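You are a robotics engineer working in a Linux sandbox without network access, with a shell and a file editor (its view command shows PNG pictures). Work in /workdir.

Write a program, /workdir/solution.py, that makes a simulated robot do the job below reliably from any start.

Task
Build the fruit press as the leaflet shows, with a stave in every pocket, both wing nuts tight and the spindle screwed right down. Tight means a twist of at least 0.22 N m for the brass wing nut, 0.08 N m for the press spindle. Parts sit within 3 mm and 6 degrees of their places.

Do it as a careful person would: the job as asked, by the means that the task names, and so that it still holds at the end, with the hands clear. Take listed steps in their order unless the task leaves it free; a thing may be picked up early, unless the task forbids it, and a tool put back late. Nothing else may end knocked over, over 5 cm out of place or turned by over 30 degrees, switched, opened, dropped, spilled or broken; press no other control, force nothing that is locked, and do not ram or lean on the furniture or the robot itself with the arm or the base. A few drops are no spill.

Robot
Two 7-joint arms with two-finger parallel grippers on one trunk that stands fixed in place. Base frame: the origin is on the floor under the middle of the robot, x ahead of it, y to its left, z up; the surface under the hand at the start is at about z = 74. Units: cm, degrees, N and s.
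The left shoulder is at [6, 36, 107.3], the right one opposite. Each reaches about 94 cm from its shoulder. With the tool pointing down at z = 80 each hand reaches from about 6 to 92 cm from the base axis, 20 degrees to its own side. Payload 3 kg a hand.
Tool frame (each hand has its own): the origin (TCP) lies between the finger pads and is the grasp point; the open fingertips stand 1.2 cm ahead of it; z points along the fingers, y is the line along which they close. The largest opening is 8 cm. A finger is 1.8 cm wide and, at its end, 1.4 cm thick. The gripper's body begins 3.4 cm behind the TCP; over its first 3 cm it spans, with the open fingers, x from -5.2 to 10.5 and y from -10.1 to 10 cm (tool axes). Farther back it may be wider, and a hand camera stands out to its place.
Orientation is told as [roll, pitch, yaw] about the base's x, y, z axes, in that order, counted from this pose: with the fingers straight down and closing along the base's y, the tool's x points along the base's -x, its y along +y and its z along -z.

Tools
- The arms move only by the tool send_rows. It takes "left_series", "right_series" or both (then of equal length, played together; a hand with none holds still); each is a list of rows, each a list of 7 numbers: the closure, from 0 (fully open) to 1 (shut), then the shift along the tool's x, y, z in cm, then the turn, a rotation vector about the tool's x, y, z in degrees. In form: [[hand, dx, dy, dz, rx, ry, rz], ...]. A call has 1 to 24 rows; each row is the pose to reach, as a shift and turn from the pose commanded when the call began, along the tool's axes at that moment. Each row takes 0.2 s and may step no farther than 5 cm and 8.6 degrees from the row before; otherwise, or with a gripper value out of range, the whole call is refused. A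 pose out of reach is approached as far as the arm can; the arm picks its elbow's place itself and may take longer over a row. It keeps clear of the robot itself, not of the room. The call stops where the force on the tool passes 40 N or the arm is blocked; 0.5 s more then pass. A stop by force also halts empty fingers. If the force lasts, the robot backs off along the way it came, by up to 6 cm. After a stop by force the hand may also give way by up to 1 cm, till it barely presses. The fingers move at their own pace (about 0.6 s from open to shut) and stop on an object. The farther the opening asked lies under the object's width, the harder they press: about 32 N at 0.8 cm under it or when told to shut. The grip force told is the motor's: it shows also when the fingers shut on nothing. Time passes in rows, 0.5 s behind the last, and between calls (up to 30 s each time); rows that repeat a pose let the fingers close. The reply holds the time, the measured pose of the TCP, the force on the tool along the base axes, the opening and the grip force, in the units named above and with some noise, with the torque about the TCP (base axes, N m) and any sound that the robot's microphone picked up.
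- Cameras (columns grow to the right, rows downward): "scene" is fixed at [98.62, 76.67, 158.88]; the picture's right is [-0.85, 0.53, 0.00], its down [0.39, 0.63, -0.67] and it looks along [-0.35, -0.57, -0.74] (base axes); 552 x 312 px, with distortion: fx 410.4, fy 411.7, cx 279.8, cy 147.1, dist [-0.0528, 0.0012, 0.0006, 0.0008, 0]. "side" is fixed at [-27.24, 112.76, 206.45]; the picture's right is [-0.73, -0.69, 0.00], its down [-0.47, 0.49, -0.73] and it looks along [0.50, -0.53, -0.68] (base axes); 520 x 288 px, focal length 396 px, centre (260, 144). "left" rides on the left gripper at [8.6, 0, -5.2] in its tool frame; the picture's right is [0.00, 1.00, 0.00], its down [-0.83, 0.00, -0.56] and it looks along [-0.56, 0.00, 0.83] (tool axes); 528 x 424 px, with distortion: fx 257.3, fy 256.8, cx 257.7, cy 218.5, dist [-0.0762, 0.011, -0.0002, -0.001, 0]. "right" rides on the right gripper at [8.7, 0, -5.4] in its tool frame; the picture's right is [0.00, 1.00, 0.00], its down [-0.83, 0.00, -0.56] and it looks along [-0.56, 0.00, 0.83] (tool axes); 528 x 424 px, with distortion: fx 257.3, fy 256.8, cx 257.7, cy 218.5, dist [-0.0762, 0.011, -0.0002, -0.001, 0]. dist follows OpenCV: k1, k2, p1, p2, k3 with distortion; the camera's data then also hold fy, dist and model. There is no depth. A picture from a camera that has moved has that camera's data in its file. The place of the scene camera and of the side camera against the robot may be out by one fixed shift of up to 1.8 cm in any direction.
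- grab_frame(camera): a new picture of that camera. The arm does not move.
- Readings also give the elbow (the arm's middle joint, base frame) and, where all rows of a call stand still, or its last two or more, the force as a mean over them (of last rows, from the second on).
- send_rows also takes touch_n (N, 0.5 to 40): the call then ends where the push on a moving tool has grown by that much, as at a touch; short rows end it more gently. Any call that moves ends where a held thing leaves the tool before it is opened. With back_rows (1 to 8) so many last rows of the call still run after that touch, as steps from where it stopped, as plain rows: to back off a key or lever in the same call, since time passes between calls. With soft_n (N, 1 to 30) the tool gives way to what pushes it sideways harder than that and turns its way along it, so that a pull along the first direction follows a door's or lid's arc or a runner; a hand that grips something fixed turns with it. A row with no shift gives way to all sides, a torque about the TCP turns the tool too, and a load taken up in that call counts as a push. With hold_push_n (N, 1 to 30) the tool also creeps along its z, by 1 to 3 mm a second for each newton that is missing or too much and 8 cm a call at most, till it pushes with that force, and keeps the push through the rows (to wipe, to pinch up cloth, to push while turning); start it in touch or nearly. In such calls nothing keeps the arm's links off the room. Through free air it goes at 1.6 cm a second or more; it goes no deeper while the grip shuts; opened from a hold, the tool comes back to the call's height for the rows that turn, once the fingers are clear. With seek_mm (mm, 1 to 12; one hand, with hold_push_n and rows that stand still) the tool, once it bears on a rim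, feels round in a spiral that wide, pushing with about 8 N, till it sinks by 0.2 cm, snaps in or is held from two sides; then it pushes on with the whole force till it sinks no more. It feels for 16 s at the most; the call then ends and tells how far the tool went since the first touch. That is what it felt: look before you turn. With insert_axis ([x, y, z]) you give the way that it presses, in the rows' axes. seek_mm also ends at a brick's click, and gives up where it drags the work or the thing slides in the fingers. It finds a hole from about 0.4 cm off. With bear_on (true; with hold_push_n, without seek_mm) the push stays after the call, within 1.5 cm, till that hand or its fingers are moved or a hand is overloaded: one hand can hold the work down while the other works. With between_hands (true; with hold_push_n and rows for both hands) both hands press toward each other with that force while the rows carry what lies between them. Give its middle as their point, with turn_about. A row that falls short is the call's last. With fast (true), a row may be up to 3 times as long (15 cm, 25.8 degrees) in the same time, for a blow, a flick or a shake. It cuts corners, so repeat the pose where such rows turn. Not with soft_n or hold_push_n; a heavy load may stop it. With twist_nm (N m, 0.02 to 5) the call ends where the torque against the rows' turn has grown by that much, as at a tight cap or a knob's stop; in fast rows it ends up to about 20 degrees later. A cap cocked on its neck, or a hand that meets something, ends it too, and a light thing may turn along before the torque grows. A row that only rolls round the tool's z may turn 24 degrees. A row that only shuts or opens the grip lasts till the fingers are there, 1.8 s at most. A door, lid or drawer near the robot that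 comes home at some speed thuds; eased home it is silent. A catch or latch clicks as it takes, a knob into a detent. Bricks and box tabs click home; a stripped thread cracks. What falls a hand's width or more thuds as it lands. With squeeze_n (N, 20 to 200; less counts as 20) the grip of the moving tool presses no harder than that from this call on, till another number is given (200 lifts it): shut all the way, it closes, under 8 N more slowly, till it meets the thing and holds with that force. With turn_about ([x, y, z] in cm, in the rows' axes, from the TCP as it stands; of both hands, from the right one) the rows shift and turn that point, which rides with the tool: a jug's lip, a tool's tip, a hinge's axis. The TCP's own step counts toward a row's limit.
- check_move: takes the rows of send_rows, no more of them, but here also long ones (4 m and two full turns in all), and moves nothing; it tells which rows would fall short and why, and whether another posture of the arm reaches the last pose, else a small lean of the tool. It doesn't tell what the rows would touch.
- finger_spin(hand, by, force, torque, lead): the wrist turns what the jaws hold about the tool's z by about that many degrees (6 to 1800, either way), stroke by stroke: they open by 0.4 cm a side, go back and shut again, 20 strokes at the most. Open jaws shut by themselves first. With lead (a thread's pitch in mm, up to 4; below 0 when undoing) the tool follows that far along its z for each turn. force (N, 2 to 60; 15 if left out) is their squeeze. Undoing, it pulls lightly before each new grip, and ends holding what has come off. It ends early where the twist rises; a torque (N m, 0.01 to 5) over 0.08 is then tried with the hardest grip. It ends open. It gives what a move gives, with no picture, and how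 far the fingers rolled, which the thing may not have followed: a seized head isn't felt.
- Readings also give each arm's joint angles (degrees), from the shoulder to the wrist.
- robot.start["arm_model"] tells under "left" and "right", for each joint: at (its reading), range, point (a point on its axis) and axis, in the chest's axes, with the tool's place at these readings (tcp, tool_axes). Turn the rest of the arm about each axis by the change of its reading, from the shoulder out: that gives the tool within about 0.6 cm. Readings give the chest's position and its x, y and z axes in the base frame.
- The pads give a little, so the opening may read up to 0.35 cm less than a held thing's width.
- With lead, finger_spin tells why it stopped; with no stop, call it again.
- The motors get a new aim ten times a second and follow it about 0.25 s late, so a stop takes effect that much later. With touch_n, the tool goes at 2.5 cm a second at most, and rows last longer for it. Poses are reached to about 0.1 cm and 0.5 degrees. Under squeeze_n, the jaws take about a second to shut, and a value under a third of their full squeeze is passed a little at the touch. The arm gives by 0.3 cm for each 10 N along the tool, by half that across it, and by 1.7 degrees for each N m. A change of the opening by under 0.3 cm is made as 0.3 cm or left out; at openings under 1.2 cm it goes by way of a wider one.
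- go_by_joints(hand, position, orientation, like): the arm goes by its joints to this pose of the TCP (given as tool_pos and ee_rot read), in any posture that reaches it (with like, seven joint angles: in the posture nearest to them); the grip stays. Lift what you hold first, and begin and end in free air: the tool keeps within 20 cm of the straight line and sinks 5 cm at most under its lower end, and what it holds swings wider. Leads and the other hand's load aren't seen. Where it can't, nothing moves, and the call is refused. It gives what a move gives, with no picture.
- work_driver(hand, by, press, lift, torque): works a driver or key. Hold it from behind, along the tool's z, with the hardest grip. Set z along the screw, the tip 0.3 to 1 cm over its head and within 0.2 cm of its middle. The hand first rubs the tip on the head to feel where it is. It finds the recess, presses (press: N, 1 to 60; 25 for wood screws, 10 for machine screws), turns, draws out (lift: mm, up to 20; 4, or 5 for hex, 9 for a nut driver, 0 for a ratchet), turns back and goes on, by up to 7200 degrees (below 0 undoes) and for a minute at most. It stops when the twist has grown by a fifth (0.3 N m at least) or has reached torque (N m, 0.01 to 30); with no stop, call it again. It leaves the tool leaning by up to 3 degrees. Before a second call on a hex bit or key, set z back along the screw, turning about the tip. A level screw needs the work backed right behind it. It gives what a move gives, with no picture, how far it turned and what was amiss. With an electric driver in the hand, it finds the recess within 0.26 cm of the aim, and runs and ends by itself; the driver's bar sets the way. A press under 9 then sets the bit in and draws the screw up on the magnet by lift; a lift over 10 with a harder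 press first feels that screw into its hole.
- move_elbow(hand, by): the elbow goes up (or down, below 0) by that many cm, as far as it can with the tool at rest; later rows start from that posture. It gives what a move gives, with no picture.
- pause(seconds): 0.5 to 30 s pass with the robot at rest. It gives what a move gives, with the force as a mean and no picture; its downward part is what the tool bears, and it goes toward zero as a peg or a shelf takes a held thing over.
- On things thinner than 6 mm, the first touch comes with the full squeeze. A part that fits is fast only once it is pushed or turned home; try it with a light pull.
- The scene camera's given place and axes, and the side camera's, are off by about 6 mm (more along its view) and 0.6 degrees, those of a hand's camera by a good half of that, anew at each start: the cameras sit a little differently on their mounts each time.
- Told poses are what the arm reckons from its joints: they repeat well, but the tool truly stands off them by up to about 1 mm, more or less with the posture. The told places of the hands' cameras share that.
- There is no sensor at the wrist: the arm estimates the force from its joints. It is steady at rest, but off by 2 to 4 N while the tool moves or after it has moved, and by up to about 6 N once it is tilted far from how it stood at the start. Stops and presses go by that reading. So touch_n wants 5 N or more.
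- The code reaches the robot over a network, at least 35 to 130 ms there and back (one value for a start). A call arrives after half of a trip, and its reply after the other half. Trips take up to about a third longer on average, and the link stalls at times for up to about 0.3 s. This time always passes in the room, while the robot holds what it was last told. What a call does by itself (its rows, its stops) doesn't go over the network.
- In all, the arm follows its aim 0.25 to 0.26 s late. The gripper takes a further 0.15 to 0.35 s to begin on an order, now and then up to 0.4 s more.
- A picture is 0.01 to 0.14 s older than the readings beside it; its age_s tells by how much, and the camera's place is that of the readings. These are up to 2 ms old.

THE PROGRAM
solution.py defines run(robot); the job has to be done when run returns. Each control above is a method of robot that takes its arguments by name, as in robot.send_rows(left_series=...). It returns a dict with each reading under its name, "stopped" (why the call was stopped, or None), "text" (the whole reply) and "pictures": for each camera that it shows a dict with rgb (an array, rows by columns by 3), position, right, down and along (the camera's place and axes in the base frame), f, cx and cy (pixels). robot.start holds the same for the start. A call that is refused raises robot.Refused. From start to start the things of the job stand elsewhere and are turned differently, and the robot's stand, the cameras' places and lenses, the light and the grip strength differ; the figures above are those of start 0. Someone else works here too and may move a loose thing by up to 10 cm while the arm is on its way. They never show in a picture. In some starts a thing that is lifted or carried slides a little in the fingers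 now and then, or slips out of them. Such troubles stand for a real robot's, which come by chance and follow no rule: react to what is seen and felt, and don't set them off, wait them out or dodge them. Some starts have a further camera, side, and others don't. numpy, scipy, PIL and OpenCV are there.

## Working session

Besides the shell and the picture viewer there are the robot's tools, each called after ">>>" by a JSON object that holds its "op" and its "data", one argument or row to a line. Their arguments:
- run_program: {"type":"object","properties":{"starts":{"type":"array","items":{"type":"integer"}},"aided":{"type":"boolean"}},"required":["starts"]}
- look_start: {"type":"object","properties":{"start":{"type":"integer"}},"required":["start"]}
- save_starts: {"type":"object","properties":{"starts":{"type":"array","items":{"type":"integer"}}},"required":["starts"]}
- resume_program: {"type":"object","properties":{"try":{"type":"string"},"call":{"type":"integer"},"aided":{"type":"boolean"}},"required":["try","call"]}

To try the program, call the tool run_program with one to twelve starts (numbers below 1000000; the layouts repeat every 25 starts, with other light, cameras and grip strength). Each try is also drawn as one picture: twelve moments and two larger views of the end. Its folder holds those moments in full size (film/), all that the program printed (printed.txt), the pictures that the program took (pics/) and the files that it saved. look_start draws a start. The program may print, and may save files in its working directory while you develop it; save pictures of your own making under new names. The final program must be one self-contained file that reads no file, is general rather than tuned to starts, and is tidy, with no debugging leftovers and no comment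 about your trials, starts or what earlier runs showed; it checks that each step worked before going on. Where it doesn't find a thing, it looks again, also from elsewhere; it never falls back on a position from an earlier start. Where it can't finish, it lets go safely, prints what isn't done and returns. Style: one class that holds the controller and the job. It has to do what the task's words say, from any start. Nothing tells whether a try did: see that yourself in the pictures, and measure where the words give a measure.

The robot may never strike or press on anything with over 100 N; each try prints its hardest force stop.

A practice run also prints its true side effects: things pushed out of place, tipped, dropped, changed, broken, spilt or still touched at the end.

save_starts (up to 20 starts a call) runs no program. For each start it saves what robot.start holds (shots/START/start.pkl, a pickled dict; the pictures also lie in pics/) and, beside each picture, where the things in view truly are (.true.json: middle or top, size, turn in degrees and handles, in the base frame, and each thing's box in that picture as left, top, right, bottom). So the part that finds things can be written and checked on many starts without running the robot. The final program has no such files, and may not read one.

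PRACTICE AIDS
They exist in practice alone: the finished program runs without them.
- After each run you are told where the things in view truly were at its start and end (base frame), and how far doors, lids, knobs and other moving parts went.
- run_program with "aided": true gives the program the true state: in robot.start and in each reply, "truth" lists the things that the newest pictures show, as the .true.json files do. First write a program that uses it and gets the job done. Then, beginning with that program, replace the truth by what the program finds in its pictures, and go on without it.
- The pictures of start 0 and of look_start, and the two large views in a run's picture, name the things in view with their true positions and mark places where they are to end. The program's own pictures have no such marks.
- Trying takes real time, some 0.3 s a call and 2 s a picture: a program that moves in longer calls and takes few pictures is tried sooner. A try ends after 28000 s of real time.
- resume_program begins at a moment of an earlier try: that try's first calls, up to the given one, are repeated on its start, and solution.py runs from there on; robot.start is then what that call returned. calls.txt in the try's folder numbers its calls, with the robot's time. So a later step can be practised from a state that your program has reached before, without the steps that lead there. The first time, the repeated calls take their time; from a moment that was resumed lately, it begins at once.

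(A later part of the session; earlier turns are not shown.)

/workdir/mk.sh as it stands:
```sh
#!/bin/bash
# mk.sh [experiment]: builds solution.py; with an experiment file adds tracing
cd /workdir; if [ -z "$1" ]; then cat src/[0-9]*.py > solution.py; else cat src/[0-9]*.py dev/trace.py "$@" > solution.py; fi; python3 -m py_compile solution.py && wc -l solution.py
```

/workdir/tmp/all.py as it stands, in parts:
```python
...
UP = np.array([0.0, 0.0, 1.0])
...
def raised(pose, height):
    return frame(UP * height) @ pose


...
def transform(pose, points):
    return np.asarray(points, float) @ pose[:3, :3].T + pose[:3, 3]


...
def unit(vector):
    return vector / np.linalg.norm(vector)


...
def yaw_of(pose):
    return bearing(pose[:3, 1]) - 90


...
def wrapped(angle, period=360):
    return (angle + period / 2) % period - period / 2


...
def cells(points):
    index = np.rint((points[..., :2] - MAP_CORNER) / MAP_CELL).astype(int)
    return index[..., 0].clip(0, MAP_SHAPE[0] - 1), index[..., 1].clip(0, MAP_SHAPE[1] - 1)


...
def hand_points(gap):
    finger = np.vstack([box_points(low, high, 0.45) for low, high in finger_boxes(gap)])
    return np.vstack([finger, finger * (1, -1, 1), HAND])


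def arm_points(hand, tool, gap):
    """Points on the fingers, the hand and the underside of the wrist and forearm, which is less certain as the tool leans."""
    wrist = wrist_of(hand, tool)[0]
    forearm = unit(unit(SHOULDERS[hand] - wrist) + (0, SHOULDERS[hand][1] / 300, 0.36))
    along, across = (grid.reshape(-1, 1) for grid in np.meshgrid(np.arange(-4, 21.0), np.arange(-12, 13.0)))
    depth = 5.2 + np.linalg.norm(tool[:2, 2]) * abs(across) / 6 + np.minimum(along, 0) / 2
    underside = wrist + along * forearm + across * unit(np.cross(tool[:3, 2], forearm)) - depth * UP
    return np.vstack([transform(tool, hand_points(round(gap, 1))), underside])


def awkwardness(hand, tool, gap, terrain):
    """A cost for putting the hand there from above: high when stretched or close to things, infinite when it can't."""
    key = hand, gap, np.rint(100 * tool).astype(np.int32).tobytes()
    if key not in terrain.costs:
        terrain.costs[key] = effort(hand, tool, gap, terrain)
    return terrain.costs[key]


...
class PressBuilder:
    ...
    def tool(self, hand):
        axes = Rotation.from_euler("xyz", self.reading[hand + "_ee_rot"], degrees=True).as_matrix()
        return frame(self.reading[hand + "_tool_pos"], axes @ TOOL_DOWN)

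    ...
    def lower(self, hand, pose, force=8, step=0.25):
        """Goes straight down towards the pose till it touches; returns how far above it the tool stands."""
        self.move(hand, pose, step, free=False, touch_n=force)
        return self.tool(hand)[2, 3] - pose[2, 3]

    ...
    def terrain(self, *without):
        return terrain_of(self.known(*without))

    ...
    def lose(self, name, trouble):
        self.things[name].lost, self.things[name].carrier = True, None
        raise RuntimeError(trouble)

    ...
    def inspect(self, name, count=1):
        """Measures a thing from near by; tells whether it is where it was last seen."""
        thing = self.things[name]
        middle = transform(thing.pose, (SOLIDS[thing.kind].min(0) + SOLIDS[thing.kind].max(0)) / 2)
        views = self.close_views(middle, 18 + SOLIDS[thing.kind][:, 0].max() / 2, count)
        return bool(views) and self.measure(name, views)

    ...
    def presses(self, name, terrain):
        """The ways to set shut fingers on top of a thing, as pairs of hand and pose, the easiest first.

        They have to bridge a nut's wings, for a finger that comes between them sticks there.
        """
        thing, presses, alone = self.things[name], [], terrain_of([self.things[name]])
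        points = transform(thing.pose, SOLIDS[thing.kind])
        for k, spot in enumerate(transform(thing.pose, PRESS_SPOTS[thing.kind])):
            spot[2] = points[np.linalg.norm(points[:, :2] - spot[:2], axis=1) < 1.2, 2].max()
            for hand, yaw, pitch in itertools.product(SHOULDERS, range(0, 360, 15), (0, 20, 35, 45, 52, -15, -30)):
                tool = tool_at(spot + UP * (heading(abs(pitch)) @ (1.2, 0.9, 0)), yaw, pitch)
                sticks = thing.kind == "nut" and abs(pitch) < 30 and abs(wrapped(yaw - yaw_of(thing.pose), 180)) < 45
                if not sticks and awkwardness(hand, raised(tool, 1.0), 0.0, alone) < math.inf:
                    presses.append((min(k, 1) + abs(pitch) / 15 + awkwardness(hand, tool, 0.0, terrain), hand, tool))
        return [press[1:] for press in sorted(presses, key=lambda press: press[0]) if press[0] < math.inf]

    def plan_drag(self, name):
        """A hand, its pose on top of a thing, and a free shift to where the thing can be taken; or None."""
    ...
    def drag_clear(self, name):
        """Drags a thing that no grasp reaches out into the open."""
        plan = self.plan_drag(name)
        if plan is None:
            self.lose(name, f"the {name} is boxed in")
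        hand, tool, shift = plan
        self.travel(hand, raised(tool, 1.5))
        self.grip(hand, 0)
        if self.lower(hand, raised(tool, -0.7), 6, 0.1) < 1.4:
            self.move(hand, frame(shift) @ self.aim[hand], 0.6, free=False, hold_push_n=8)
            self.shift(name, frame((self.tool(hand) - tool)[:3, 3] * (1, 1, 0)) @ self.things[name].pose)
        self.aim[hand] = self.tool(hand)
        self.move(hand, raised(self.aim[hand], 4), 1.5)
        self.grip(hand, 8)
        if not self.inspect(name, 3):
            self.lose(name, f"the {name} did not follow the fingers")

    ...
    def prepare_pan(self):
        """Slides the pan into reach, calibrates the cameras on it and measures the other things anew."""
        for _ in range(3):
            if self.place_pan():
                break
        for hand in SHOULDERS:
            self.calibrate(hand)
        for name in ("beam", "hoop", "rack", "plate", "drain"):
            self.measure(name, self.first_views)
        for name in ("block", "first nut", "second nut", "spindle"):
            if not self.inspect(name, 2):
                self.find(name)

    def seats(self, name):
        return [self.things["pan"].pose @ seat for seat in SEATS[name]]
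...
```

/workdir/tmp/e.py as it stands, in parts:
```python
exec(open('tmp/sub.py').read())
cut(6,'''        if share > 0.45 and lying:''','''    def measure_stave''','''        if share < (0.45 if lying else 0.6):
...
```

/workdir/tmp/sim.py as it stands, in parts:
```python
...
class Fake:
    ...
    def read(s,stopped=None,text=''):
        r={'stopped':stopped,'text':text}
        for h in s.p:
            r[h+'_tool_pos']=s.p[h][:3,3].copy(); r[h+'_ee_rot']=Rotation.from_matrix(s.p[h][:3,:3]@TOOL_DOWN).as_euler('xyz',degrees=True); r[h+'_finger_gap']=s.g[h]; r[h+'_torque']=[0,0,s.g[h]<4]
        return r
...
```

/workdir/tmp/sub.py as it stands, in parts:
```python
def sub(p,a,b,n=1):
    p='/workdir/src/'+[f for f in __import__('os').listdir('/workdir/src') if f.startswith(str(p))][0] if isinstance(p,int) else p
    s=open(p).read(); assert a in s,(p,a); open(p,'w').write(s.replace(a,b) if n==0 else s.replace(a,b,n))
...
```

```bash
cd /workdir; cat src/6_eyes.py; grep -n "PRESS_SPOTS" -A8 src/2_shapes.py | head -30
```

```text
    # ------------------------------------------------------------ eyes

    def known(self, *without):
        """The things whose places on the table and in the press are known, apart from those named."""
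        without += (self.load.name,) if self.load else ()
        return [thing for name, thing in self.things.items() if name not in without and not (thing.lost and thing.kind == "stave")]

    def terrain(self, *without):
        return terrain_of(self.known(*without))

    def gap_to(self, names, points):
        """How near the points come to the things of those names, seen from above."""
        return terrain_of([self.things[name] for name in names]).distance[cells(points)].min()

    def cover(self, near, *without):
        """Points on whatever may hide something near a pose from a camera."""
        points = [transform(thing.pose, SOLIDS[thing.kind]) for thing in self.known("leaflet", *without) if apart(thing.pose, near) < 24]
        if self.load and self.load.name not in without:
            points.append(transform(self.tool(self.load.hand) @ self.load.hold, SOLIDS[self.things[self.load.name].kind]))
        return np.vstack(points) if points else None

    def look(self, hand):
        self.send(hand, [np.eye(4)])
        self.check_load(hand)
        picture = self.robot.grab_frame(camera=hand)["pictures"][hand]
        return make_view(picture, self.lens[hand], self.tool(hand), self.gap(hand))

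    def look_at(self, hand, point, distance=24.0, turn=0.0, aside=0.0, pitches=(12, 0, -10, -20, -30)):
        """A picture of a point from the side that is turned so far from the shoulder's; None if the arm can't get there."""
        terrain = self.terrain()
        for pitch in pitches:
            tool = tool_at(point, bearing(point - SHOULDERS[hand]) + turn, pitch)
            tool = tool @ frame((0, aside, 0) - CAMERA - distance * CAMERA_AXIS)
            tool = raised(tool, max(0.0, 2.0 - self.headroom(hand, tool, terrain)))
            if slack(hand, tool) > 0.5:
                self.travel(hand, tool)
                return self.look(hand)
        return None

    def overview(self, sway=0.0):
        """Two pictures of the table from each hand; the sway moves the places that they are taken from."""
        views = []
        for hand, side in (("right", -1), ("left", 1)):
            for camera, pitch in (((50 + sway, side * (20 - sway), 120 - sway), 14), ((62 - sway, side * (42 + sway), 116), 8)):
                self.travel(hand, tool_at(camera, 0, pitch) @ frame(-CAMERA))
                views.append(self.look(hand))
            if self.lens[hand].table_hue is None:
                self.lens[hand].table_hue = table_hue(views[-2:])
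        return views

    def close_views(self, point, distance=24.0, count=2, first=0):
        """Pictures of a point from different sides, taken by the nearer hand if it is free; the first sides may be left out."""
        views = []
        for hand in sorted(SHOULDERS, key=lambda hand: np.linalg.norm(point - SHOULDERS[hand]) + 30 * bool(self.load and self.load.hand == hand)):
            for turn in np.sign(WRIST_MIDDLE[hand]) * np.array([-15, 60, 150, -95, 20][first:]):
                views += filter(None, [self.look_at(hand, point, distance, turn)])
                if len(views) == count - first:
                    return views
        return views

    def note(self, name, kind, pose, carrier=None):
        self.things[name] = SimpleNamespace(name=name, kind=kind, pose=pose, carrier=carrier, lost=False, misses=0)

    def lose(self, name, trouble):
        self.things[name].lost, self.things[name].carrier = True, None
        raise RuntimeError(trouble)

    def fitted(self, name):
        return self.things[name].carrier == "pan"

    def riders(self, name):
        return [thing for thing in self.things.values() if thing.carrier == name]

    def shift(self, name, pose):
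        """Notes a new pose of a thing and of all that stands in it."""
        for thing in self.riders(name):
            thing.pose = pose @ inverse(self.things[name].pose) @ thing.pose
        self.things[name].pose = pose

    def candidates(self, name, kind, views, around=None):
        """Where the pictures seem to show a thing, near a point or anywhere on the table, the likeliest first."""
        region = (self.front - 1, 103, -72, 68)
        if around is not None:
            region = (max(region[0], around[0] - 17), around[0] + 17, around[1] - 17, around[1] + 17)
        others = [thing for thing in self.known(name) if thing.carrier != name and not thing.lost]
        distance, matches = terrain_of(others).distance, []
        staves = [transform(thing.pose, SOLIDS["stave"]) for thing in others if thing.kind == "stave"]
        cover = np.vstack(staves) if staves else None
        if kind == "stave":
            solids = {thing.name: transform(thing.pose, SOLIDS[thing.kind]) for thing in others if thing.kind != "leaflet"}
            alike = np.vstack([points for other, points in solids.items() if self.things[other].kind in ("stave", "plate", "nut")])
            return [pose for score, pose in detect_staves(views, region, np.vstack(list(solids.values())), alike) if score > 0.1]
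        if kind == "pan":
            matches = [match for some in [views] + [[view] for view in views] for match in detect(some, kind, region, cover=cover)]
            return [fit(views, shape_of(kind), pose, (1, 1, 0, 0, 0, 6), (12, 8, 5, 3), cover=cover)[0]
                    for score, pose in sorted(matches, key=lambda match: -match[0])[:3]]
        for pattern in ("lying spindle", "standing spindle") if kind == "spindle" else (kind,):
            for score, pose in detect(views, pattern, region, 3, lambda at: distance[cells(at)] >= ROOM.get(pattern, 0), cover=cover):
                if pattern == "lying spindle":
                    pose = pose @ SPINDLE_LYING
                elif pattern == "standing spindle" and apart(pose, self.things["block"].pose) < 1.5:
                    pose = raised(pose, BLOCK_TOP - HUB_BOTTOM)
                elif pattern == "standing spindle" and apart(pose, self.things["block"].pose) > 8:
                    continue
                matches.append((score, pose))
        return [pose for score, pose in sorted(matches, key=lambda match: -match[0])[:4]]

    def survey(self):
        """Finds every thing: the large ones in an overview, so that they can't be taken for small ones, then those from near by."""
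        views = self.first_views = self.overview()
        self.front, self.things = table_front(views), {}
        for kind in ("pan", "leaflet", "beam", "hoop", "rack", "plate", "block", "drain"):
            if kind == "leaflet":
                pose = detect(views, kind, (self.things["pan"].pose[0, 3] + 8, 115, -30, 45), yaws=np.arange(-14, 15, 2))[0][1]
            else:
                pose = self.candidates(kind, kind, views)[0]
            self.note(kind, kind, pose)
            for k, slot in enumerate(SLOTS if kind == "rack" else ()):
                self.note(f"stave {k + 1}", "stave", pose @ slot, "rack")
        block = self.things["block"].pose
        views = views + self.close_views(transform(block, UP * 2), 28)
        for name in ("first nut", "second nut", "spindle"):
            self.note(name, name.split()[-1], block)
            if not self.find(name, views):
                raise RuntimeError(f"the {name} is nowhere to be seen")
        across = np.concatenate([transform(thing.pose, SOLIDS[thing.kind])[:, 1] for thing in self.known()])
        self.sides = [table_side(self.first_views, self.front, start) for start in (across.min() - 2, across.max() + 2)]

    def inspect(self, name, count=1):
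        """Measures a thing from near by; tells whether it is where it was last seen."""
        thing = self.things[name]
        middle = transform(thing.pose, (SOLIDS[thing.kind].min(0) + SOLIDS[thing.kind].max(0)) / 2)
        views = self.close_views(middle, 18 + SOLIDS[thing.kind][:, 0].max() / 2, count)
        return bool(views) and self.measure(name, views)

    def homes(self, name):
        """The places that are made for a part, each with the thing that it is in."""
        base = {"stave": "rack", "spindle": "block"}.get(self.things[name].kind)
        taken = [thing.pose for thing in self.riders("rack")]
        seats = {"rack": SLOTS, "block": [upright(z=BLOCK_TOP - HUB_BOTTOM, yaw=yaw) for yaw in range(0, 180, 30)]}.get(base, [])
        homes = [(base, self.things[base].pose @ seat) for seat in seats] + [("pan", self.things["pan"].pose @ seat) for seat in SEATS.get(name, [])[:6]]
        return [(base, pose) for base, pose in homes if base != "rack" or all(apart(pose, other) > 1 for other in taken)]

    def shown_at(self, name, home, views):
        """A part's pose in a place that is made for it, and how well the pictures show it there; 0 if they don't."""
        kind, cover = self.things[name].kind, self.cover(home, name)
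        threaded = kind in THREADS
        spread = (0.1, 0.1, 0.5 * threaded, 0, 0, 10 * threaded)
        pose, share, _ = fit(views, shape_of(kind), home, spread, (10, 7, 5, 3, 2)[0 if threaded else 2:], cover=cover)
        shown = share > 0.45 and apart(pose, home) < 0.4 and colour_share(views, kind, pose, cover) > 0.22
        return pose if threaded else home, share * shown

    def find_at_home(self, name, views):
        """Tells whether a part has come to rest in a place that is made for it, near where it was last seen."""
        thing = self.things[name]
        pose, share, base = best_fit([(None, 0, None)] + [(*self.shown_at(name, home, views), base)
                                                          for base, home in self.homes(name) if apart(home, thing.pose) < 14])
        if share:
            thing.pose, thing.carrier = pose, base
        return share > 0

    def find_ajar(self, name, views):
        """Tells whether one of the flat parts rests on the press, aslant or beside its seat."""
        thing = self.things[name]
        seat = self.things["pan"].pose @ SEATS[name][0]
        if apart(seat, thing.pose) > 14:
            return False
        cover = self.cover(seat, name)
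        pose, share, _ = best_fit(fit(views, shape_of(thing.kind), raised(seat, height), (1, 1, 1, 8, 8, 8 * bool(SYMMETRY[thing.kind])),
                                      (18, 13, 9, 7, 5, 3, 2), cover=cover) for height in (0.5, 1.5, 2.5))
        found = share > 0.6 and colour_share(views, thing.kind, pose, cover) > 0.4
        if found:
            thing.pose = pose
        return found

    def find(self, name, views=None):
        """Looks for a thing round the place where it was last seen, then all over the table; tells whether it was found."""
        thing = self.things[name]
        last, thing.lost, thing.carrier = thing.pose, False, None
        for attempt in range(4):
            around = None if attempt % 2 or views else last[:3, 3]
            views = views or (self.overview(2.0 * attempt) if around is None else self.close_views(around, 30 + 2 * attempt))
            if around is not None and self.find_at_home(name, views):
                return True
            if around is not None and name in ("drain", "hoop", "plate", "beam") and self.find_ajar(name, views):
                return True
            if thing.kind == "stave" and around is not None:
                views += self.close_views(around, 30 + 2 * attempt, 4, len(views))
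            for pose in self.candidates(name, thing.kind, views, around):
                if thing.kind == "rack":
                    pose = pose @ upright(yaw=180 * (abs(wrapped(yaw_of(pose) - yaw_of(last))) > 90))
                self.shift(name, pose)
                if self.inspect(name, 3 if thing.kind == "stave" else 1):
                    return True
            self.shift(name, last)
            views = None
        thing.lost = True
        return False

    def empty_pockets(self):
        filled = [thing.pose for thing in self.riders("pan") if thing.kind == "stave"]
        return [k for k in range(12) if all(apart(self.things["pan"].pose @ POCKETS[k], pose) > 1 for pose in filled)]

    def fit_pan(self, views, mount_spread=None):
        """Measures the pan where it was last seen, and an uncalibrated camera's mount with it; tells whether it is there."""
        pan, spread, empty = self.things["pan"].pose, (1, 1, 0, 0, 0, 4), self.empty_pockets()
        cover = self.cover(pan, "pan")
        if not mount_spread and not views[0].lens.calibrated:
            mount_spread = (0.3, 0.3, 0.7, 0.3, 0.3, 0.3)

        def shape(eye):
            sharp = [(pan_edges(empty), "R"), (post_edges(eye, not self.fitted("beam")), "any")]
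            return sharp if len(empty) > 6 else sharp + edges_of("pan", eye)

        def fine(pose, _, mount):
            return fit(views, shape, pose, spread, (3, 2.5, 2, 1.5), cover=cover, mount_spread=mount_spread, mount=mount)

        pose, share, mount = fine(pan, 0, None)
        if share < 0.85 or mount_spread:
            rough = [fit(views, shape_of("pan"), pan, spread, (16, 11, 7, 4, 3), cover=cover, mount_spread=loose) for loose in {None, mount_spread}]
            pose, share, mount = best_fit([(pose, share, mount)] + [fine(*start) for start in rough])
        there = share > (0.58 if self.riders("pan") and apart(pose, pan) < 0.3 else 0.72)
        if there:
            self.shift("pan", pose)
            if mount_spread:
                views[0].lens.mount = mount
        return there

    def calibrate(self, hand):
        """Finds how the hand's camera sits on its mount, from pictures of the pan taken all round."""
        middle, way = transform(self.things["pan"].pose, UP * PAN_RIM), np.sign(WRIST_MIDDLE[hand])
        views = [self.look_at(hand, middle, distance, way * turn, aside, pitches)
                 for turn, distance, aside, pitches in ((-85, 24, 0, (12, 0)), (0, 23, 10, (0, -10, -20)), (0, 27, -10, (0, -10, -20)),
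                                                        (85, 24, 0, (12, 0)), (170, 23, 9, (15, 25)), (170, 26, -9, (25, 15)))]
        views = [view for view in views if view]
        if len(views) < 3 or not self.fit_pan(views, (0.5, 0.5, 0.7, 0.5, 0.5, 0.5)):
            self.lose("pan", "the pan is not where it was seen")
        self.lens[hand].calibrated = True

    def measure(self, name, views):
        """Measures a thing on the table where it was last seen; tells whether it is there."""
        thing = self.things[name]
        if thing.kind == "pan":
            return self.fit_pan(views)
        if thing.kind == "spindle":
            return self.measure_spindle(views)
        if thing.kind == "stave":
            return self.measure_stave(name, views)
        staves = [inverse(thing.pose) @ stave.pose for stave in self.riders(name)]
        shape = functools.partial(rack_edges, staves=staves) if name == "rack" else shape_of(thing.kind)
        turn = 0 if thing.kind in ("drain", "plate") else 8
        cover = self.cover(thing.pose, name)
        pose, share, _ = best_fit(fit(views, shape, thing.pose, (1, 1, 0, 0, 0, turn), (26, 18, 12, 8, 5, 3, 2, 1.5)[first:], cover=cover)
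                                  for first in (4, 2, 0))
        if share > 0.45:
            self.shift(name, pose)
        return share > 0.45 or thing.kind == "nut" and self.measure_fallen_nut(name, views)

    def measure_fallen_nut(self, name, views):
        thing = self.things[name]
        cover = self.cover(thing.pose, name)
        pose, share, _ = best_fit(fit(views, shape_of("nut"), upright(*thing.pose[:2, 3], TABLE, yaw) @ lying, (1, 1, 0.05, 8, 8, 20),
                                      (12, 8, 5, 3, 2, 1.5), cover=cover) for lying in NUT_LYING for yaw in range(0, 360, 30))
        if share > 0.82:
            thing.pose = resting("nut", pose)
        return share > 0.82

    def confirm(self, name, view):
        if not self.measure(name, [view]):
            self.lose(name, f"the {name} is not where it was seen")

    def measure_spindle(self, views):
        """The spindle either stands or lies on its hub, with either end of its handle down and its tip pointing either way."""
        thing = self.things["spindle"]
        lying, cover = lean_of(thing.pose) > 45, self.cover(thing.pose, "spindle")
        hub = upright(z=HANDLE - 1)
        spread = (0.6, 0.02, 0.6, 0.3, 6, 3) if lying else (0.6, 0.6, 0.05, 0, 0, 10)
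        shape, ways = shape_of("spindle", inverse(hub)), [thing.pose @ hub] + [thing.pose @ hub @ frame(0.7 * UP, rotation((0, 180, 0)))] * lying
        pose, share, _ = best_fit(fit(views, shape, way @ upright(yaw=roll), spread, reaches, way[:3, :3], cover) for way in ways
                                  for roll in ((-9, 0, 9) if lying else range(-28, 29, 14))
                                  for reaches in ((5, 4, 3, 2), (12, 8, 5, 3, 2), (24, 17, 12, 8, 5, 3, 2)))
        if share < 0.6 or lying and colour_share(views, "handle", pose @ inverse(hub), cover) < 0.2:
            return False
        thing.pose = upright(*transform(pose, UP)[:2], TABLE, bearing(pose[:3, 2]) + 90) @ SPINDLE_LYING if lying else pose @ inverse(hub)
        return True

    def measure_stave(self, name, views):
        """A stave outside the rack may lie any way: several pictures tell how, and a single one only checks it."""
        thing, middle = self.things[name], upright(z=STAVE / 2)
        shape, cover, pose = shape_of("stave", inverse(middle)), self.cover(thing.pose, name), thing.pose @ middle
        choices = [thing.pose]
        if len(views) > 1:
            for steps in ([upright(yaw=roll) for roll in range(0, 180, 30)], [upright(z=shift) for shift in (0, -1.6, 1.6)]):
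                pose = best_fit(fit(views, shape, pose @ step, (1, 1, 1, 10, 10, 30), (12, 8, 5, 3, 2), (pose @ step)[:3, :3], cover) for step in steps)[0]
            pose = max((pose @ inverse(middle) @ flip for flip in STAVE_FLIPS), key=lambda flipped: flipped[2, 2])
            level = [resting("stave", pose), resting("stave", pose @ upright(yaw=90)), upright(*pose[:2, 3], TABLE, yaw_of(pose))]
            level += [raised(rest, RACK_TOP) for rest in level]
            choices = [rest for rest in level if abs(transform(rest - pose, [0 * UP, STAVE * UP])).max() < 0.7] or [pose]
        pose, share, _ = best_fit(fit(views, shape, choice @ middle, (0.3, 0.3, 0, 0, 0, 3), (6, 4, 3, 2), cover=cover) for choice in choices)
        if share < 0.5 or colour_share(views, "stave", pose @ inverse(middle), cover) < 0.45:
            return False
        thing.pose = pose @ inverse(middle)
        return True

    def measure_load(self, view):
        """Measures how the part sits in the fingers, where it may have slid or swung; tells whether it was seen."""
        load, axes = self.load, view.tool[:3, :3]
        kind, hold = self.things[load.name].kind, load.hold
        if kind == "stave" and load.grasp.fits:
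            pose = fit([view], shape_of("stave tip", hold), view.tool, (0.4, 0, 0.05, 0, 3, 0), (16, 8, 4, 2), axes)[0]
            pose, share, _ = fit([view], shape_of("held stave", hold), pose, (0.05, 0.08, 0.03, 0.5, 0.3, 0.7), (4, 3, 2), axes)
        else:
            play, turn = (0.03, 5 if load.grasp.fits else 0.7) if kind in THREADS else (0.15, 0.7)
            shape = shape_of(kind, hold)
            steady = best_fit(fit([view], shape, view.tool @ upright(yaw=yaw), (play, 0.05, 0.08, 0.2, 0.4, turn), (7, 5, 3, 2), axes)
                              for yaw in (0, turn, -turn))
            slid = best_fit(fit([view], shape, raised(view.tool, -drop), (0.3, 0.08, 0.3, 0.5, 3, turn), (18, 13, 9, 7, 5, 3, 2)[first:], axes)
                            for drop in (0, 0.5, 1.0) for first in (0, 3))
            way = np.linalg.norm(transform(slid[0] - view.tool, hold[:3, 3]))
            pose, share, _ = slid if slid[1] > steady[1] + 0.08 + 0.06 * way else steady
        if share > 0.45:
            load.hold = inverse(view.tool) @ pose @ hold
        return share > 0.45
```

```bash
cd /workdir; cat tmp/sub.py; python3 - <<'EOF'
exec(open('tmp/sub.py').read())
sub(4, '''def arm_points(hand, tool, gap):
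    """Points on the fingers, the hand and the underside of the wrist and forearm, which is less certain as the tool leans."""
    wrist''', '''def forearm_points(hand, tool):
    """Points on the underside of the wrist and forearm, which is less certain as the tool leans."""
    wrist''')
sub(4, '''    underside = wrist + along * forearm + across * unit(np.cross(tool[:3, 2], forearm)) - depth * UP
    return np.vstack([transform(tool, hand_points(round(gap, 1))), underside])
''', '''    return wrist + along * forearm + across * unit(np.cross(tool[:3, 2], forearm)) - depth * UP


def arm_points(hand, tool, gap):
    return np.vstack([transform(tool, hand_points(round(gap, 1))), forearm_points(hand, tool)])
''')
sub(7, '''                sticks = thing.kind == "nut" and abs(pitch) < 30 and abs(wrapped(yaw - yaw_of(thing.pose), 180)) < 45
                if not sticks and awkwardness(hand, raised(tool, 1.0), 0.0, alone) < math.inf:
                    presses.append((min(k, 1) + abs(pitch) / 15 + awkwardness(hand, tool, 0.0, terrain), hand, tool))
''', '''                sticks = thing.kind == "nut" and (pitch > 35 or abs(wrapped(yaw - yaw_of(thing.pose), 180)) < 55)
                if not sticks and awkwardness(hand, raised(tool, 1.0), 0.0, alone) < math.inf:
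                    forearm = forearm_points(hand, tool)
                    cramped = max(0.0, 5 - (forearm[:, 2] - terrain.wide[cells(forearm)]).min())
                    presses.append((min(k, 1) + abs(pitch) / 15 + 2 * cramped + awkwardness(hand, tool, 0.0, terrain), hand, tool))
''')
sub(7, '''        plan = self.plan_drag(name)
        if plan is None:''', '''        if not self.inspect(name, 2):
            self.lose(name, f"the {name} is not where it was seen")
        plan = self.plan_drag(name)
        if plan is None:''')
sub(7, '''        if self.lower(hand, raised(tool, -0.7), 6, 0.1) < 1.4:''', '''        if 0.15 < self.lower(hand, raised(tool, -0.7), 6, 0.1) < 1.45:''')
EOF
./mk.sh; cat tmp/d5.py | head -30; ls tmp/fail_*.pkl | wc -l
```

```text
def sub(p,a,b,n=1):
    p='/workdir/src/'+[f for f in __import__('os').listdir('/workdir/src') if f.startswith(str(p))][0] if isinstance(p,int) else p
    s=open(p).read(); assert a in s,(p,a); open(p,'w').write(s.replace(a,b) if n==0 else s.replace(a,b,n))
def cut(p,a,b,new):
    p='/workdir/src/'+[f for f in __import__('os').listdir('/workdir/src') if f.startswith(str(p))][0] if isinstance(p,int) else p
    s=open(p).read(); i=s.index(a); j=s.index(b,i+1) if b else len(s); open(p,'w').write(s[:i]+new+s[j:])
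1881 solution.py
exec(open('/workdir/dev/off.py').read())
for f,n in [a.split(':') for a in sys.argv[1:]]:
    b=PressBuilder.__new__(PressBuilder); b.__dict__.update(pickle.load(open(f'tmp/fail_{f}.pkl','rb'))); t=time.time()
    T=b.terrain(n); P=b.presses(n,T); r=b.plan_drag(n); print(f,n,'presses',len(P),r and (r[0],xyz(r[1]),r[2]),f'{time.time()-t:.1f}s')
0ls: cannot access 'tmp/fail_*.pkl': No such file or directory
```

```bash
cd /workdir; cat tmp/dry.py; cat dev/x4.py; cat dev/trace.py; (time (cat tmp/states.txt | timeout 560 xargs python3 tmp/dry.py 0 1)) 2>&1 | tail -40
```

```text
# dry run of the planning from the state after prepare_pan
exec(open('/workdir/dev/off.py').read())
def dry(f,seed):
    rng=np.random.default_rng(seed)
    b=PressBuilder.__new__(PressBuilder); b.__dict__.update(pickle.load(open(f,'rb'))); log=[]
    for t in b.things.values(): t.misses=0
    def take(name,plan):
        b.things[name].carrier=None; b.load=SimpleNamespace(name=name,hand=plan.hand,hold=inverse(plan.grasp.tool),grasp=plan.grasp)
    def set_down(goal):
        n=b.load.name; log.append(f'move {n} {b.things[n].pose[:2,3].round()}->{goal[:2,3].round()}'); b.things[n].pose=goal; b.load=None
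    def drag(name):
        p=b.plan_drag(name); log.append(f'DRAG {name} {None if p is None else p[2].round()}')
        if p is None: raise RuntimeError('boxed')
        b.shift(name,frame(p[2])@b.things[name].pose)
    def stand(name,base,goals,depth,full):
        g=b.fetch(name,goals); b.load=None; b.note(name,b.things[name].kind,raised(g,depth-full),base); log.append('stand '+base)
    b.take,b.set_down,b.drag_clear,b.stand=take,set_down,drag,stand
    try:
        b.lay_out(); log.append('|')
        for name in SEATS:
            th=b.things[name]
            if th.kind=='stave':
                b.note(name,'stave',b.seats(name)[0],'pan'); continue
            if seed and rng.random()<0.5 and not th.carrier and (name!='spindle' or lean_of(th.pose)>45):
                T=b.terrain(name)
                for _ in range(30):
                    p=th.pose.copy(); c=p[:3,3]*(1,1,0); q=frame(c+rng.uniform(3,10)*heading(rng.uniform(0,360)))@upright(yaw=rng.uniform(-90,90))@frame(-c)@p
                    P=transform(q,SOLIDS[th.kind])
                    if T.distance[cells(P)].min()>0.8 and P[:,0].min()>b.front and P[:,1].min()>b.sides[0] and P[:,1].max()<b.sides[1]:
                        th.pose=q; log.append(f'[{name} at {q[:2,3].round()}]'); break
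            pickle.dump({k:v for k,v in b.__dict__.items() if not callable(v)},open(f'tmp/dry_{os.getpid()}.pkl','wb'))
            if name=='spindle' and lean_of(th.pose)>45: stand(name,'pan',b.spindle_seats('pan',SPINDLE_FOOT),SPINDLE_FOOT,THREAD_DEPTH)
            g=b.fetch(name,b.seats(name),fitting_grasps(th.kind)); b.load=None; b.note(name,th.kind,g,'pan')
    except RuntimeError as e:
        log.append('FAIL '+str(e)); os.rename(f'tmp/dry_{os.getpid()}.pkl',f'tmp/fail_{f.split("/")[1]}_{seed}.pkl')
    return log

a,z=map(int,sys.argv[1:3])
for seed in range(a,z):
  for f in sys.argv[3:]:
    t=time.time(); l=dry(f,seed and seed*1000+int(f.split('start')[1].split('/')[0])); print(f.split('/')[1],seed,f'{time.time()-t:.0f}s','; '.join(l),flush=True)
def run(robot):
    try: PressBuilder(_Rob(robot)).build()
    except Exception: print(_tb.format_exc())
    _end()

# ======== dev only: tracing
import pickle as _pk, time as _time, traceback as _tb
np.set_printoptions(precision=2,suppress=True,linewidth=170)
def _x(p): return None if p is None else np.r_[p[:3,3],yaw_of(p),lean_of(p)].round(2)
_N=[0]; _C=[0]
import builtins as _bi
_LOG=[]
def print(*a):
    if not _LOG: _LOG.append(open('log.txt','w'))
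    _bi.print(*a,file=_LOG[0],flush=True)
class _Rob:
    def __init__(s,r): s._r=r; s.start=r.start; s.Refused=r.Refused; s.pic=None; s.truth=None; s.drop=None; s.last=r.start
    def __getattr__(s,n):
        f=getattr(s._r,n)
        def g(**k):
            if n=='send_rows' and s.drop is not None:
                key=[x for x in k if x.endswith('_series')][0]; rows=k[key]
                if rows[0][0]==1 and any(abs(v)>1e-6 for v in rows[-1][1:4]):
                    if len(rows)>s.drop:
                        w=s.last[key.replace('series','finger_gap')]
                        k[key]=[[1-(w+.5)/8 if i>=s.drop-1 else 1]+r[1:] for i,r in enumerate(rows[:s.drop+2])]; s.drop=None
                        f(**k); o=f(**{key:[[1,0,0,0,0,0,0]]}); _C[0]+=2; print('   INJECTED DROP')
                        o['stopped']='x'; o['text']='the held thing left the tool'; s.last=o; return o
                    s.drop-=len(rows)
            o=f(**k); _C[0]+=1; s.last=o
            if n=='grab_frame': s.pic=o['pictures'][k['camera']]; s.truth=o.get('truth')
            ex=[x for x in o['text'].split('\n') if not x.startswith(('left_','right_','clock','chest','left joints','right joints','stops so far'))]
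            if n not in('grab_frame','check_move') and ex and not('touch_n' in k and len(ex)==1 and 'as much as was asked' in ex[0]): print('      !!',_C[0],n,[e[:260] for e in ex])
            return o
        return g
def _wrap(name,fmt):
    f=getattr(PressBuilder,name,None)
    if f is None: return
    def g(s,*a,**k):
        r=f(s,*a,**k); print(fmt(s,r,*a,**k)); return r
    setattr(PressBuilder,name,g)
_look=PressBuilder.look
def _lk(s,hand):
    v=_look(s,hand); _N[0]+=1
    _pk.dump({'pic':s.robot.pic,'read':{k:x for k,x in s.reading.items() if k!='pictures'},'truth':s.robot.truth,'mount':s.lens[hand].mount,'place':s.lens[hand].place,'hue':s.lens[hand].table_hue,'things':s.things,'load':s.load,'front':s.front},open(f'v{_N[0]:03d}_{hand}.pkl','wb'))
    return v
PressBuilder.look=_lk
_fit=fit
def fit(*a,**k):
    r=_fit(*a,**k); print(f'     v{_N[0]} fit share {r[1]:.2f} moved',r[0][:3,3]-a[2][:3,3],rotvec(r[0]@inverse(a[2])),'' if r[2] is None else r[2]); return r
def _st(s,h): l=s.reading; return f"c{_C[0]} t{l['clock']} {h[0]} {_x(s.tool(h))} F{l.get(h+'_mean force',l[h+'_contact_force'])} M{l[h+'_torque']} gap {l[h+'_finger_gap']}"
_wrap('lower',lambda s,r,h,p,*a,**k:f"    lower left {r:.2f} err {s.tool(h)[:2,3]-p[:2,3]} {rotvec(s.tool(h)@inverse(p))} "+_st(s,h)+(' stop' if s.reading['stopped'] else ''))
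_wrap('take',lambda s,r,n,p:f"  took {n} cost {p.cost:.1f} at {_x(s.things[n].pose)} "+_st(s,p.hand))
_wrap('measure_load',lambda s,r,v:f"    hold {s.load.hold[:3,3]} {rotvec(s.load.hold@frame(axes=TOOL_DOWN))}")
_wrap('fit_pan',lambda s,r,*a:f"    pan {r} {_x(s.things['pan'].pose)}")
def _save(b,tag): _pk.dump({k:v for k,v in b.__dict__.items() if k not in('robot','reading')},open(f'state_{tag}.pkl','wb')); print('== STATE',tag,'after call',_C[0])
def _truth(b,w=''):
    for t in b.robot.grab_frame(camera='scene').get('truth') or []:
        if w in t['name']: print('   T',t['name'],t['centre'],t['yaw'],t['tilt'],t['foot_top_z'])
def _load(robot,path):
    b=PressBuilder.__new__(PressBuilder); b.robot=_Rob(robot); b.reading=robot.start; b.__dict__.update(_pk.load(open(path,'rb')))
    for t in b.things.values():
        t.misses=getattr(t,'misses',0)
    return b
_wrap('roll',lambda s,r,h,a,*x,**k:f"    roll {a:.0f} -> {wrist_of(h,s.tool(h))[1]:.0f} "+_st(s,h)+(' STOP' if r else ''))
_att=PressBuilder.attempt
def _attempt(s,step,*a):
    print('=====',step.__name__,a,'c',_C[0],'t',s.reading['clock'],'v',_N[0])
    r=_att(s,step,*a); _save(s,step.__name__+''.join(a).replace(' ','')); return r
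PressBuilder.attempt=_attempt
def _end():
    _LOG[0].flush()
    L=open('log.txt').read().split('\n')
    for l in L:
        if l.startswith(('Trouble','Not done','The press','Traceback')): _bi.print(l[:150])
_tw=PressBuilder.try_twist
def _twist(s,h):
    g=s.grip; R=[]
    def gg(hh,o): R.extend([s.reading[h+'_torque'][2],s.tool(h)]); return g(hh,o)
    s.grip=gg; r=_tw(s,h); del s.grip
    print(f"    twist {r:.2f} drop {R[0]-s.reading[h+'_torque'][2]:.2f} spring {rotvec(inverse(R[1])@s.tool(h))[2]/1.7:.2f}"); return r
PressBuilder.try_twist=_twist
_wrap('shown_at',lambda s,r,n,h,v:f"    shown_at {n} {r[1]:.2f} colour {colour_share(v,s.things[n].kind,r[0],s.cover(h,n)):.2f}")
_wrap('plan_drag',lambda s,r,n:f"  DRAG {n} at {_x(s.things[n].pose)} "+(f"{r[0]} {_x(r[1])} {r[2]}" if r else 'NONE'))
_gr=PressBuilder.grip
def _grip(s,h,o):
    r=_gr(s,h,o)
    if o==0: print(f"    grip {r}")
    return r
PressBuilder.grip=_grip
Traceback (most recent call last):
  File "/workdir/tmp/dry.py", line 41, in <module>
    t=time.time(); l=dry(f,seed and seed*1000+int(f.split('start')[1].split('/')[0])); print(f.split('/')[1],seed,f'{time.time()-t:.0f}s','; '.join(l),flush=True)
                     ~~~^^^^^^^^^^^^^^^^^^^^^^^^^^^^^^^^^^^^^^^^^^^^^^^^^^^^^^^^^^^^^
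  File "/workdir/tmp/dry.py", line 5, in dry
    b=PressBuilder.__new__(PressBuilder); b.__dict__.update(pickle.load(open(f,'rb'))); log=[]
                                                                        ~~~~^^^^^^^^
FileNotFoundError: [Errno 2] No such file or directory: 'runs/048_start69/state_prepare_pan.pkl'

real	0m0.767s
user	0m0.808s
sys	0m0.117s
```

```bash
cd /workdir; ls runs | tr '\n' ' '; echo; cat tmp/states.txt; for f in $(cat tmp/states.txt); do [ -f $f ] || echo missing $f; done | wc -l; ls runs/048_start69 runs/053_start85 2>&1 | head -20; df -h . ; du -sh runs tmp; ls tmp | tr '\n' ' '
```

```text
003_start0 004_start0 005_start0 006_start1 006_start10 006_start11 006_start12 006_start2 006_start3 006_start4 006_start5 006_start6 006_start7 006_start8 006_start9 007_start13 007_start14 007_start15 007_start16 007_start17 007_start18 007_start19 007_start20 007_start21 007_start22 007_start23 007_start24 008_start0 009_start0 010_start0 011_start0 012_start0 013_start0 014_start0 015_start0 016_start0 017_start0 018_start0 019_start0 020_start0 021_start0 022_start0 023_start0 024_start0 025_start0 026_start0 027_start0 028_start0 029_start0 030_start0 031_start1 031_start10 031_start11 031_start12 031_start2 031_start3 031_start4 031_start5 031_start6 031_start7 031_start8 031_start9 032_start0 033_start0 034_start1 034_start10 034_start11 034_start12 034_start2 034_start3 034_start4 034_start5 034_start6 034_start7 034_start8 034_start9 035_start13 035_start14 035_start15 035_start16 035_start17 035_start18 035_start19 035_start21 036_start13 036_start14 036_start15 036_start16 036_start17 036_start18 036_start19 036_start20 036_start21 036_start22 036_start23 036_start24 037_start1 037_start10 037_start11 037_start12 037_start18 037_start2 037_start3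 037_start4 037_start5 037_start6 037_start7 037_start9 038_start1 039_start2 040_start3 041_start5 042_start25 042_start26 042_start27 042_start28 042_start29 042_start30 042_start31 042_start32 042_start33 042_start34 042_start35 042_start36 043_start5 044_start38 044_start39 044_start40 044_start41 044_start42 044_start43 044_start44 044_start45 044_start46 044_start47 044_start48 044_start49 045_start50 045_start51 045_start52 045_start53 045_start54 045_start55 045_start56 045_start57 045_start58 045_start59 045_start60 045_start61 046_start61 047_start61 048_start56 048_start61 048_start62 048_start63 048_start64 048_start65 048_start66 048_start67 048_start68 048_start69 048_start70 048_start71 049_start71 049_start72 049_start73 049_start74 049_start75 049_start76 049_start77 049_start78 049_start79 049_start80 049_start81 049_start82 050_start71 051_start71 052_start71 053_start80 053_start83 053_start84 053_start85 053_start86 053_start87 053_start88 053_start89 053_start90 053_start91 053_start92 053_start93 054_start85 054_start86 054_start87 054_start89 055_start25 055_start47 055_start60 055_start86 055_start87 056_start83 056_start84 056_start90 
runs/048_start69/state_prepare_pan.pkl
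runs/048_start70/state_prepare_pan.pkl
runs/049_start71/state_prepare_pan.pkl
runs/049_start72/state_prepare_pan.pkl
runs/049_start73/state_prepare_pan.pkl
runs/049_start74/state_prepare_pan.pkl
runs/049_start75/state_prepare_pan.pkl
runs/049_start76/state_prepare_pan.pkl
runs/049_start77/state_prepare_pan.pkl
runs/049_start78/state_prepare_pan.pkl
runs/049_start79/state_prepare_pan.pkl
runs/049_start80/state_prepare_pan.pkl
runs/049_start81/state_prepare_pan.pkl
runs/049_start82/state_prepare_pan.pkl
runs/053_start83/state_prepare_pan.pkl
runs/053_start84/state_prepare_pan.pkl
runs/053_start85/state_prepare_pan.pkl
runs/053_start86/state_prepare_pan.pkl
runs/053_start87/state_prepare_pan.pkl
runs/053_start88/state_prepare_pan.pkl
runs/053_start89/state_prepare_pan.pkl
runs/053_start90/state_prepare_pan.pkl
runs/053_start91/state_prepare_pan.pkl
runs/053_start92/state_prepare_pan.pkl
runs/053_start93/state_prepare_pan.pkl
25
runs/048_start69:
calls.txt
film.png
log.txt
printed.txt
solution.py
state_survey.pkl
v001_right.pkl
v002_right.pkl
v003_left.pkl
v004_left.pkl
v005_right.pkl
v006_right.pkl
v007_right.pkl
v008_right.pkl
v009_right.pkl
v010_left.pkl
v011_left.pkl
v012_left.pkl
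v013_left.pkl
Filesystem      Size  Used Avail Use% Mounted on
/dev/vda        252G   13G   69G  16% /
11G	runs
15M	tmp
a.png a1.py a2.py a3.py a4.py a5.py a6.py a7.py all.py b.png b1.py b2.py b3.py b4.py b5.py c.png c1.py c2.py c3.py c4.py d1.py d11.py d17.py d2.py d3.py d4.py d5.py d6.py det1.pkl det10.pkl det11.pkl det12.pkl det13.pkl det14.pkl det15.pkl det16.pkl det17.pkl det18.pkl det19.pkl det2.pkl det20.pkl det21.pkl det22.pkl det23.pkl det24.pkl det3.pkl det4.pkl det5.pkl det6.pkl det7.pkl det8.pkl det9.pkl dim.py dry.py dry1.txt dry2.txt e.py e1.py e2.py e3.py e4.py e5.py e6.py e7.py e8.py ed.py fa.py g1.py g2.py g3.py g4.py g5.py held.pkl m0.png m1.py m18.png m2.py m3.py m9.png mkstates.py mont.py mv.py o.png o.txt o0.txt o1 o1.txt o2 o2.txt p1.py p2.py p3.py s1.txt s2.txt sc1.png sc10.png sc11.png sc12.png sc13.png sc14.png sc15.png sc16.png sc17.png sc18.png sc19.png sc2.png sc20.png sc21.png sc22.png sc23.png sc24.png sc3.png sc4.png sc5.png sc6.png sc7.png sc8.png sc9.png side.py sides.pkl sim.py src_034 src_036 src_037 src_041 src_042 src_044 src_045 src_048 src_049 src_053 st1.pkl st10.pkl st11.pkl st12.pkl st13.pkl st14.pkl st15.pkl st16.pkl st17.pkl st18.pkl st19.pkl st2.pkl st20.pkl st21.pkl st22.pkl st23.pkl st24.pkl st3.pkl st4.pkl st5.pkl st6.pkl st7.pkl st8.pkl st9.pkl stat.py states.txt sub.py sv.py t1.py t10.py t11.py t12.py t13.py t14.py t15.py t16.py t17.py t18.py t2.py t3.py t4.py t5.py t6.py t7.py t8.py t9.py top.py top2.py turns.py turns2.py u1.py u10.py u11.py u12.py u13.py u14.py u15.py u2.py u3.py u4.py u5.py u6.py u7.py u8.py u9.py up.py vw.py w1.py w10.py w11.py w2.py w3.py w4.py w5.py w6.py w7.py w8.py w9.py 
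```

```bash
cd /workdir; for d in runs/053_start85 runs/048_start69 runs/049_start71 runs/056_start83; do echo $d $(ls $d | wc -l) $(ls $d | grep state | tr '\n' ' '); done; find runs -name 'state_prepare*' | wc -l; find runs -name 'state_*' | sed 's/.*state_//' | sort | uniq -c | sort -rn | head -30; cat tmp/mkstates.py; ls -lt tmp | head
```

```text
runs/053_start85 282
runs/048_start69 102 state_survey.pkl
runs/049_start71 101 state_survey.pkl
runs/056_start83 97 state_prepare_pan.pkl state_survey.pkl
53
    111 survey.pkl
     53 prepare_pan.pkl
     49 lay_out.pkl
     48 withdraw.pkl
     48 fit_partdrain.pkl
     46 fit_partstave3.pkl
     46 fit_partstave2.pkl
     46 fit_partstave12.pkl
     46 fit_partstave11.pkl
     46 fit_partstave1.pkl
     44 fit_partstave9.pkl
     44 fit_partstave8.pkl
     44 fit_partstave7.pkl
     44 fit_partstave6.pkl
     44 fit_partstave5.pkl
     44 fit_partstave4.pkl
     44 fit_partstave10.pkl
     44 fit_partplate.pkl
     44 fit_parthoop.pkl
     42 fit_partbeam.pkl
     40 fastenfirstnut.pkl
     38 fastensecondnut.pkl
     37 fastenspindle.pkl
      4 hoopheld.pkl
      3 s1.pkl
      3 s0.pkl
      2 s3.pkl
      2 s2.pkl
      2 cal.pkl
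      1 stood.pkl
# rough survey states for every layout from saved pictures
exec(open('dev/off.py').read())
for i in range(1,25):
    if i<=12:
        vs=[loadv(f'runs/031_start{i}/v00{k}*') for k in range(1,7)]
    else: vs=[loadv(f) for f in sorted(glob.glob(f'runs/00[67]_start{i}/v*.pkl'))] if 0 else [loadv(f,lenses()) for f in sorted(glob.glob(f'runs/00[67]_start{i}/v*.pkl'))]
    hs={h:table_hue([v for v in vs[:4] if v.hand==h]) for h in SHOULDERS}
    for v in vs: v.lens.table_hue=hs[v.hand]
    b=PressBuilder.__new__(PressBuilder); b.load=None; b.overview=lambda:vs[:4]; b.close_views=lambda *a:vs[4:]; b.inspect=lambda *a:True
    b.survey()
    if i<=12: b.measure('block',vs[4:5]); b.measure('spindle',vs[4:5])
    pickle.dump((b.front,b.things),open(f'tmp/st{i}.pkl','wb'))
    print(i,b.front,[xyz(b.things[n].pose)[[0,1,3,4]].round(0).tolist() for n in ('block','first nut','second nut','spindle')],flush=True)
total 13984
-rw-r--r-- 1 agent agent  107826 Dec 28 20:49 all.py
-rw-r--r-- 1 agent agent     735 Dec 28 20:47 d6.py
drwxr-xr-x 2 agent agent    4096 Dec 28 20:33 src_053
drwxr-xr-x 2 agent agent    4096 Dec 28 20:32 src_049
drwxr-xr-x 2 agent agent    4096 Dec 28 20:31 src_048
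drwxr-xr-x 2 agent agent    4096 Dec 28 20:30 src_045
drwxr-xr-x 2 agent agent    4096 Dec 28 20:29 src_044
drwxr-xr-x 2 agent agent    4096 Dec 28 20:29 src_041
drwxr-xr-x 2 agent agent    4096 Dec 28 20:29 src_042
```

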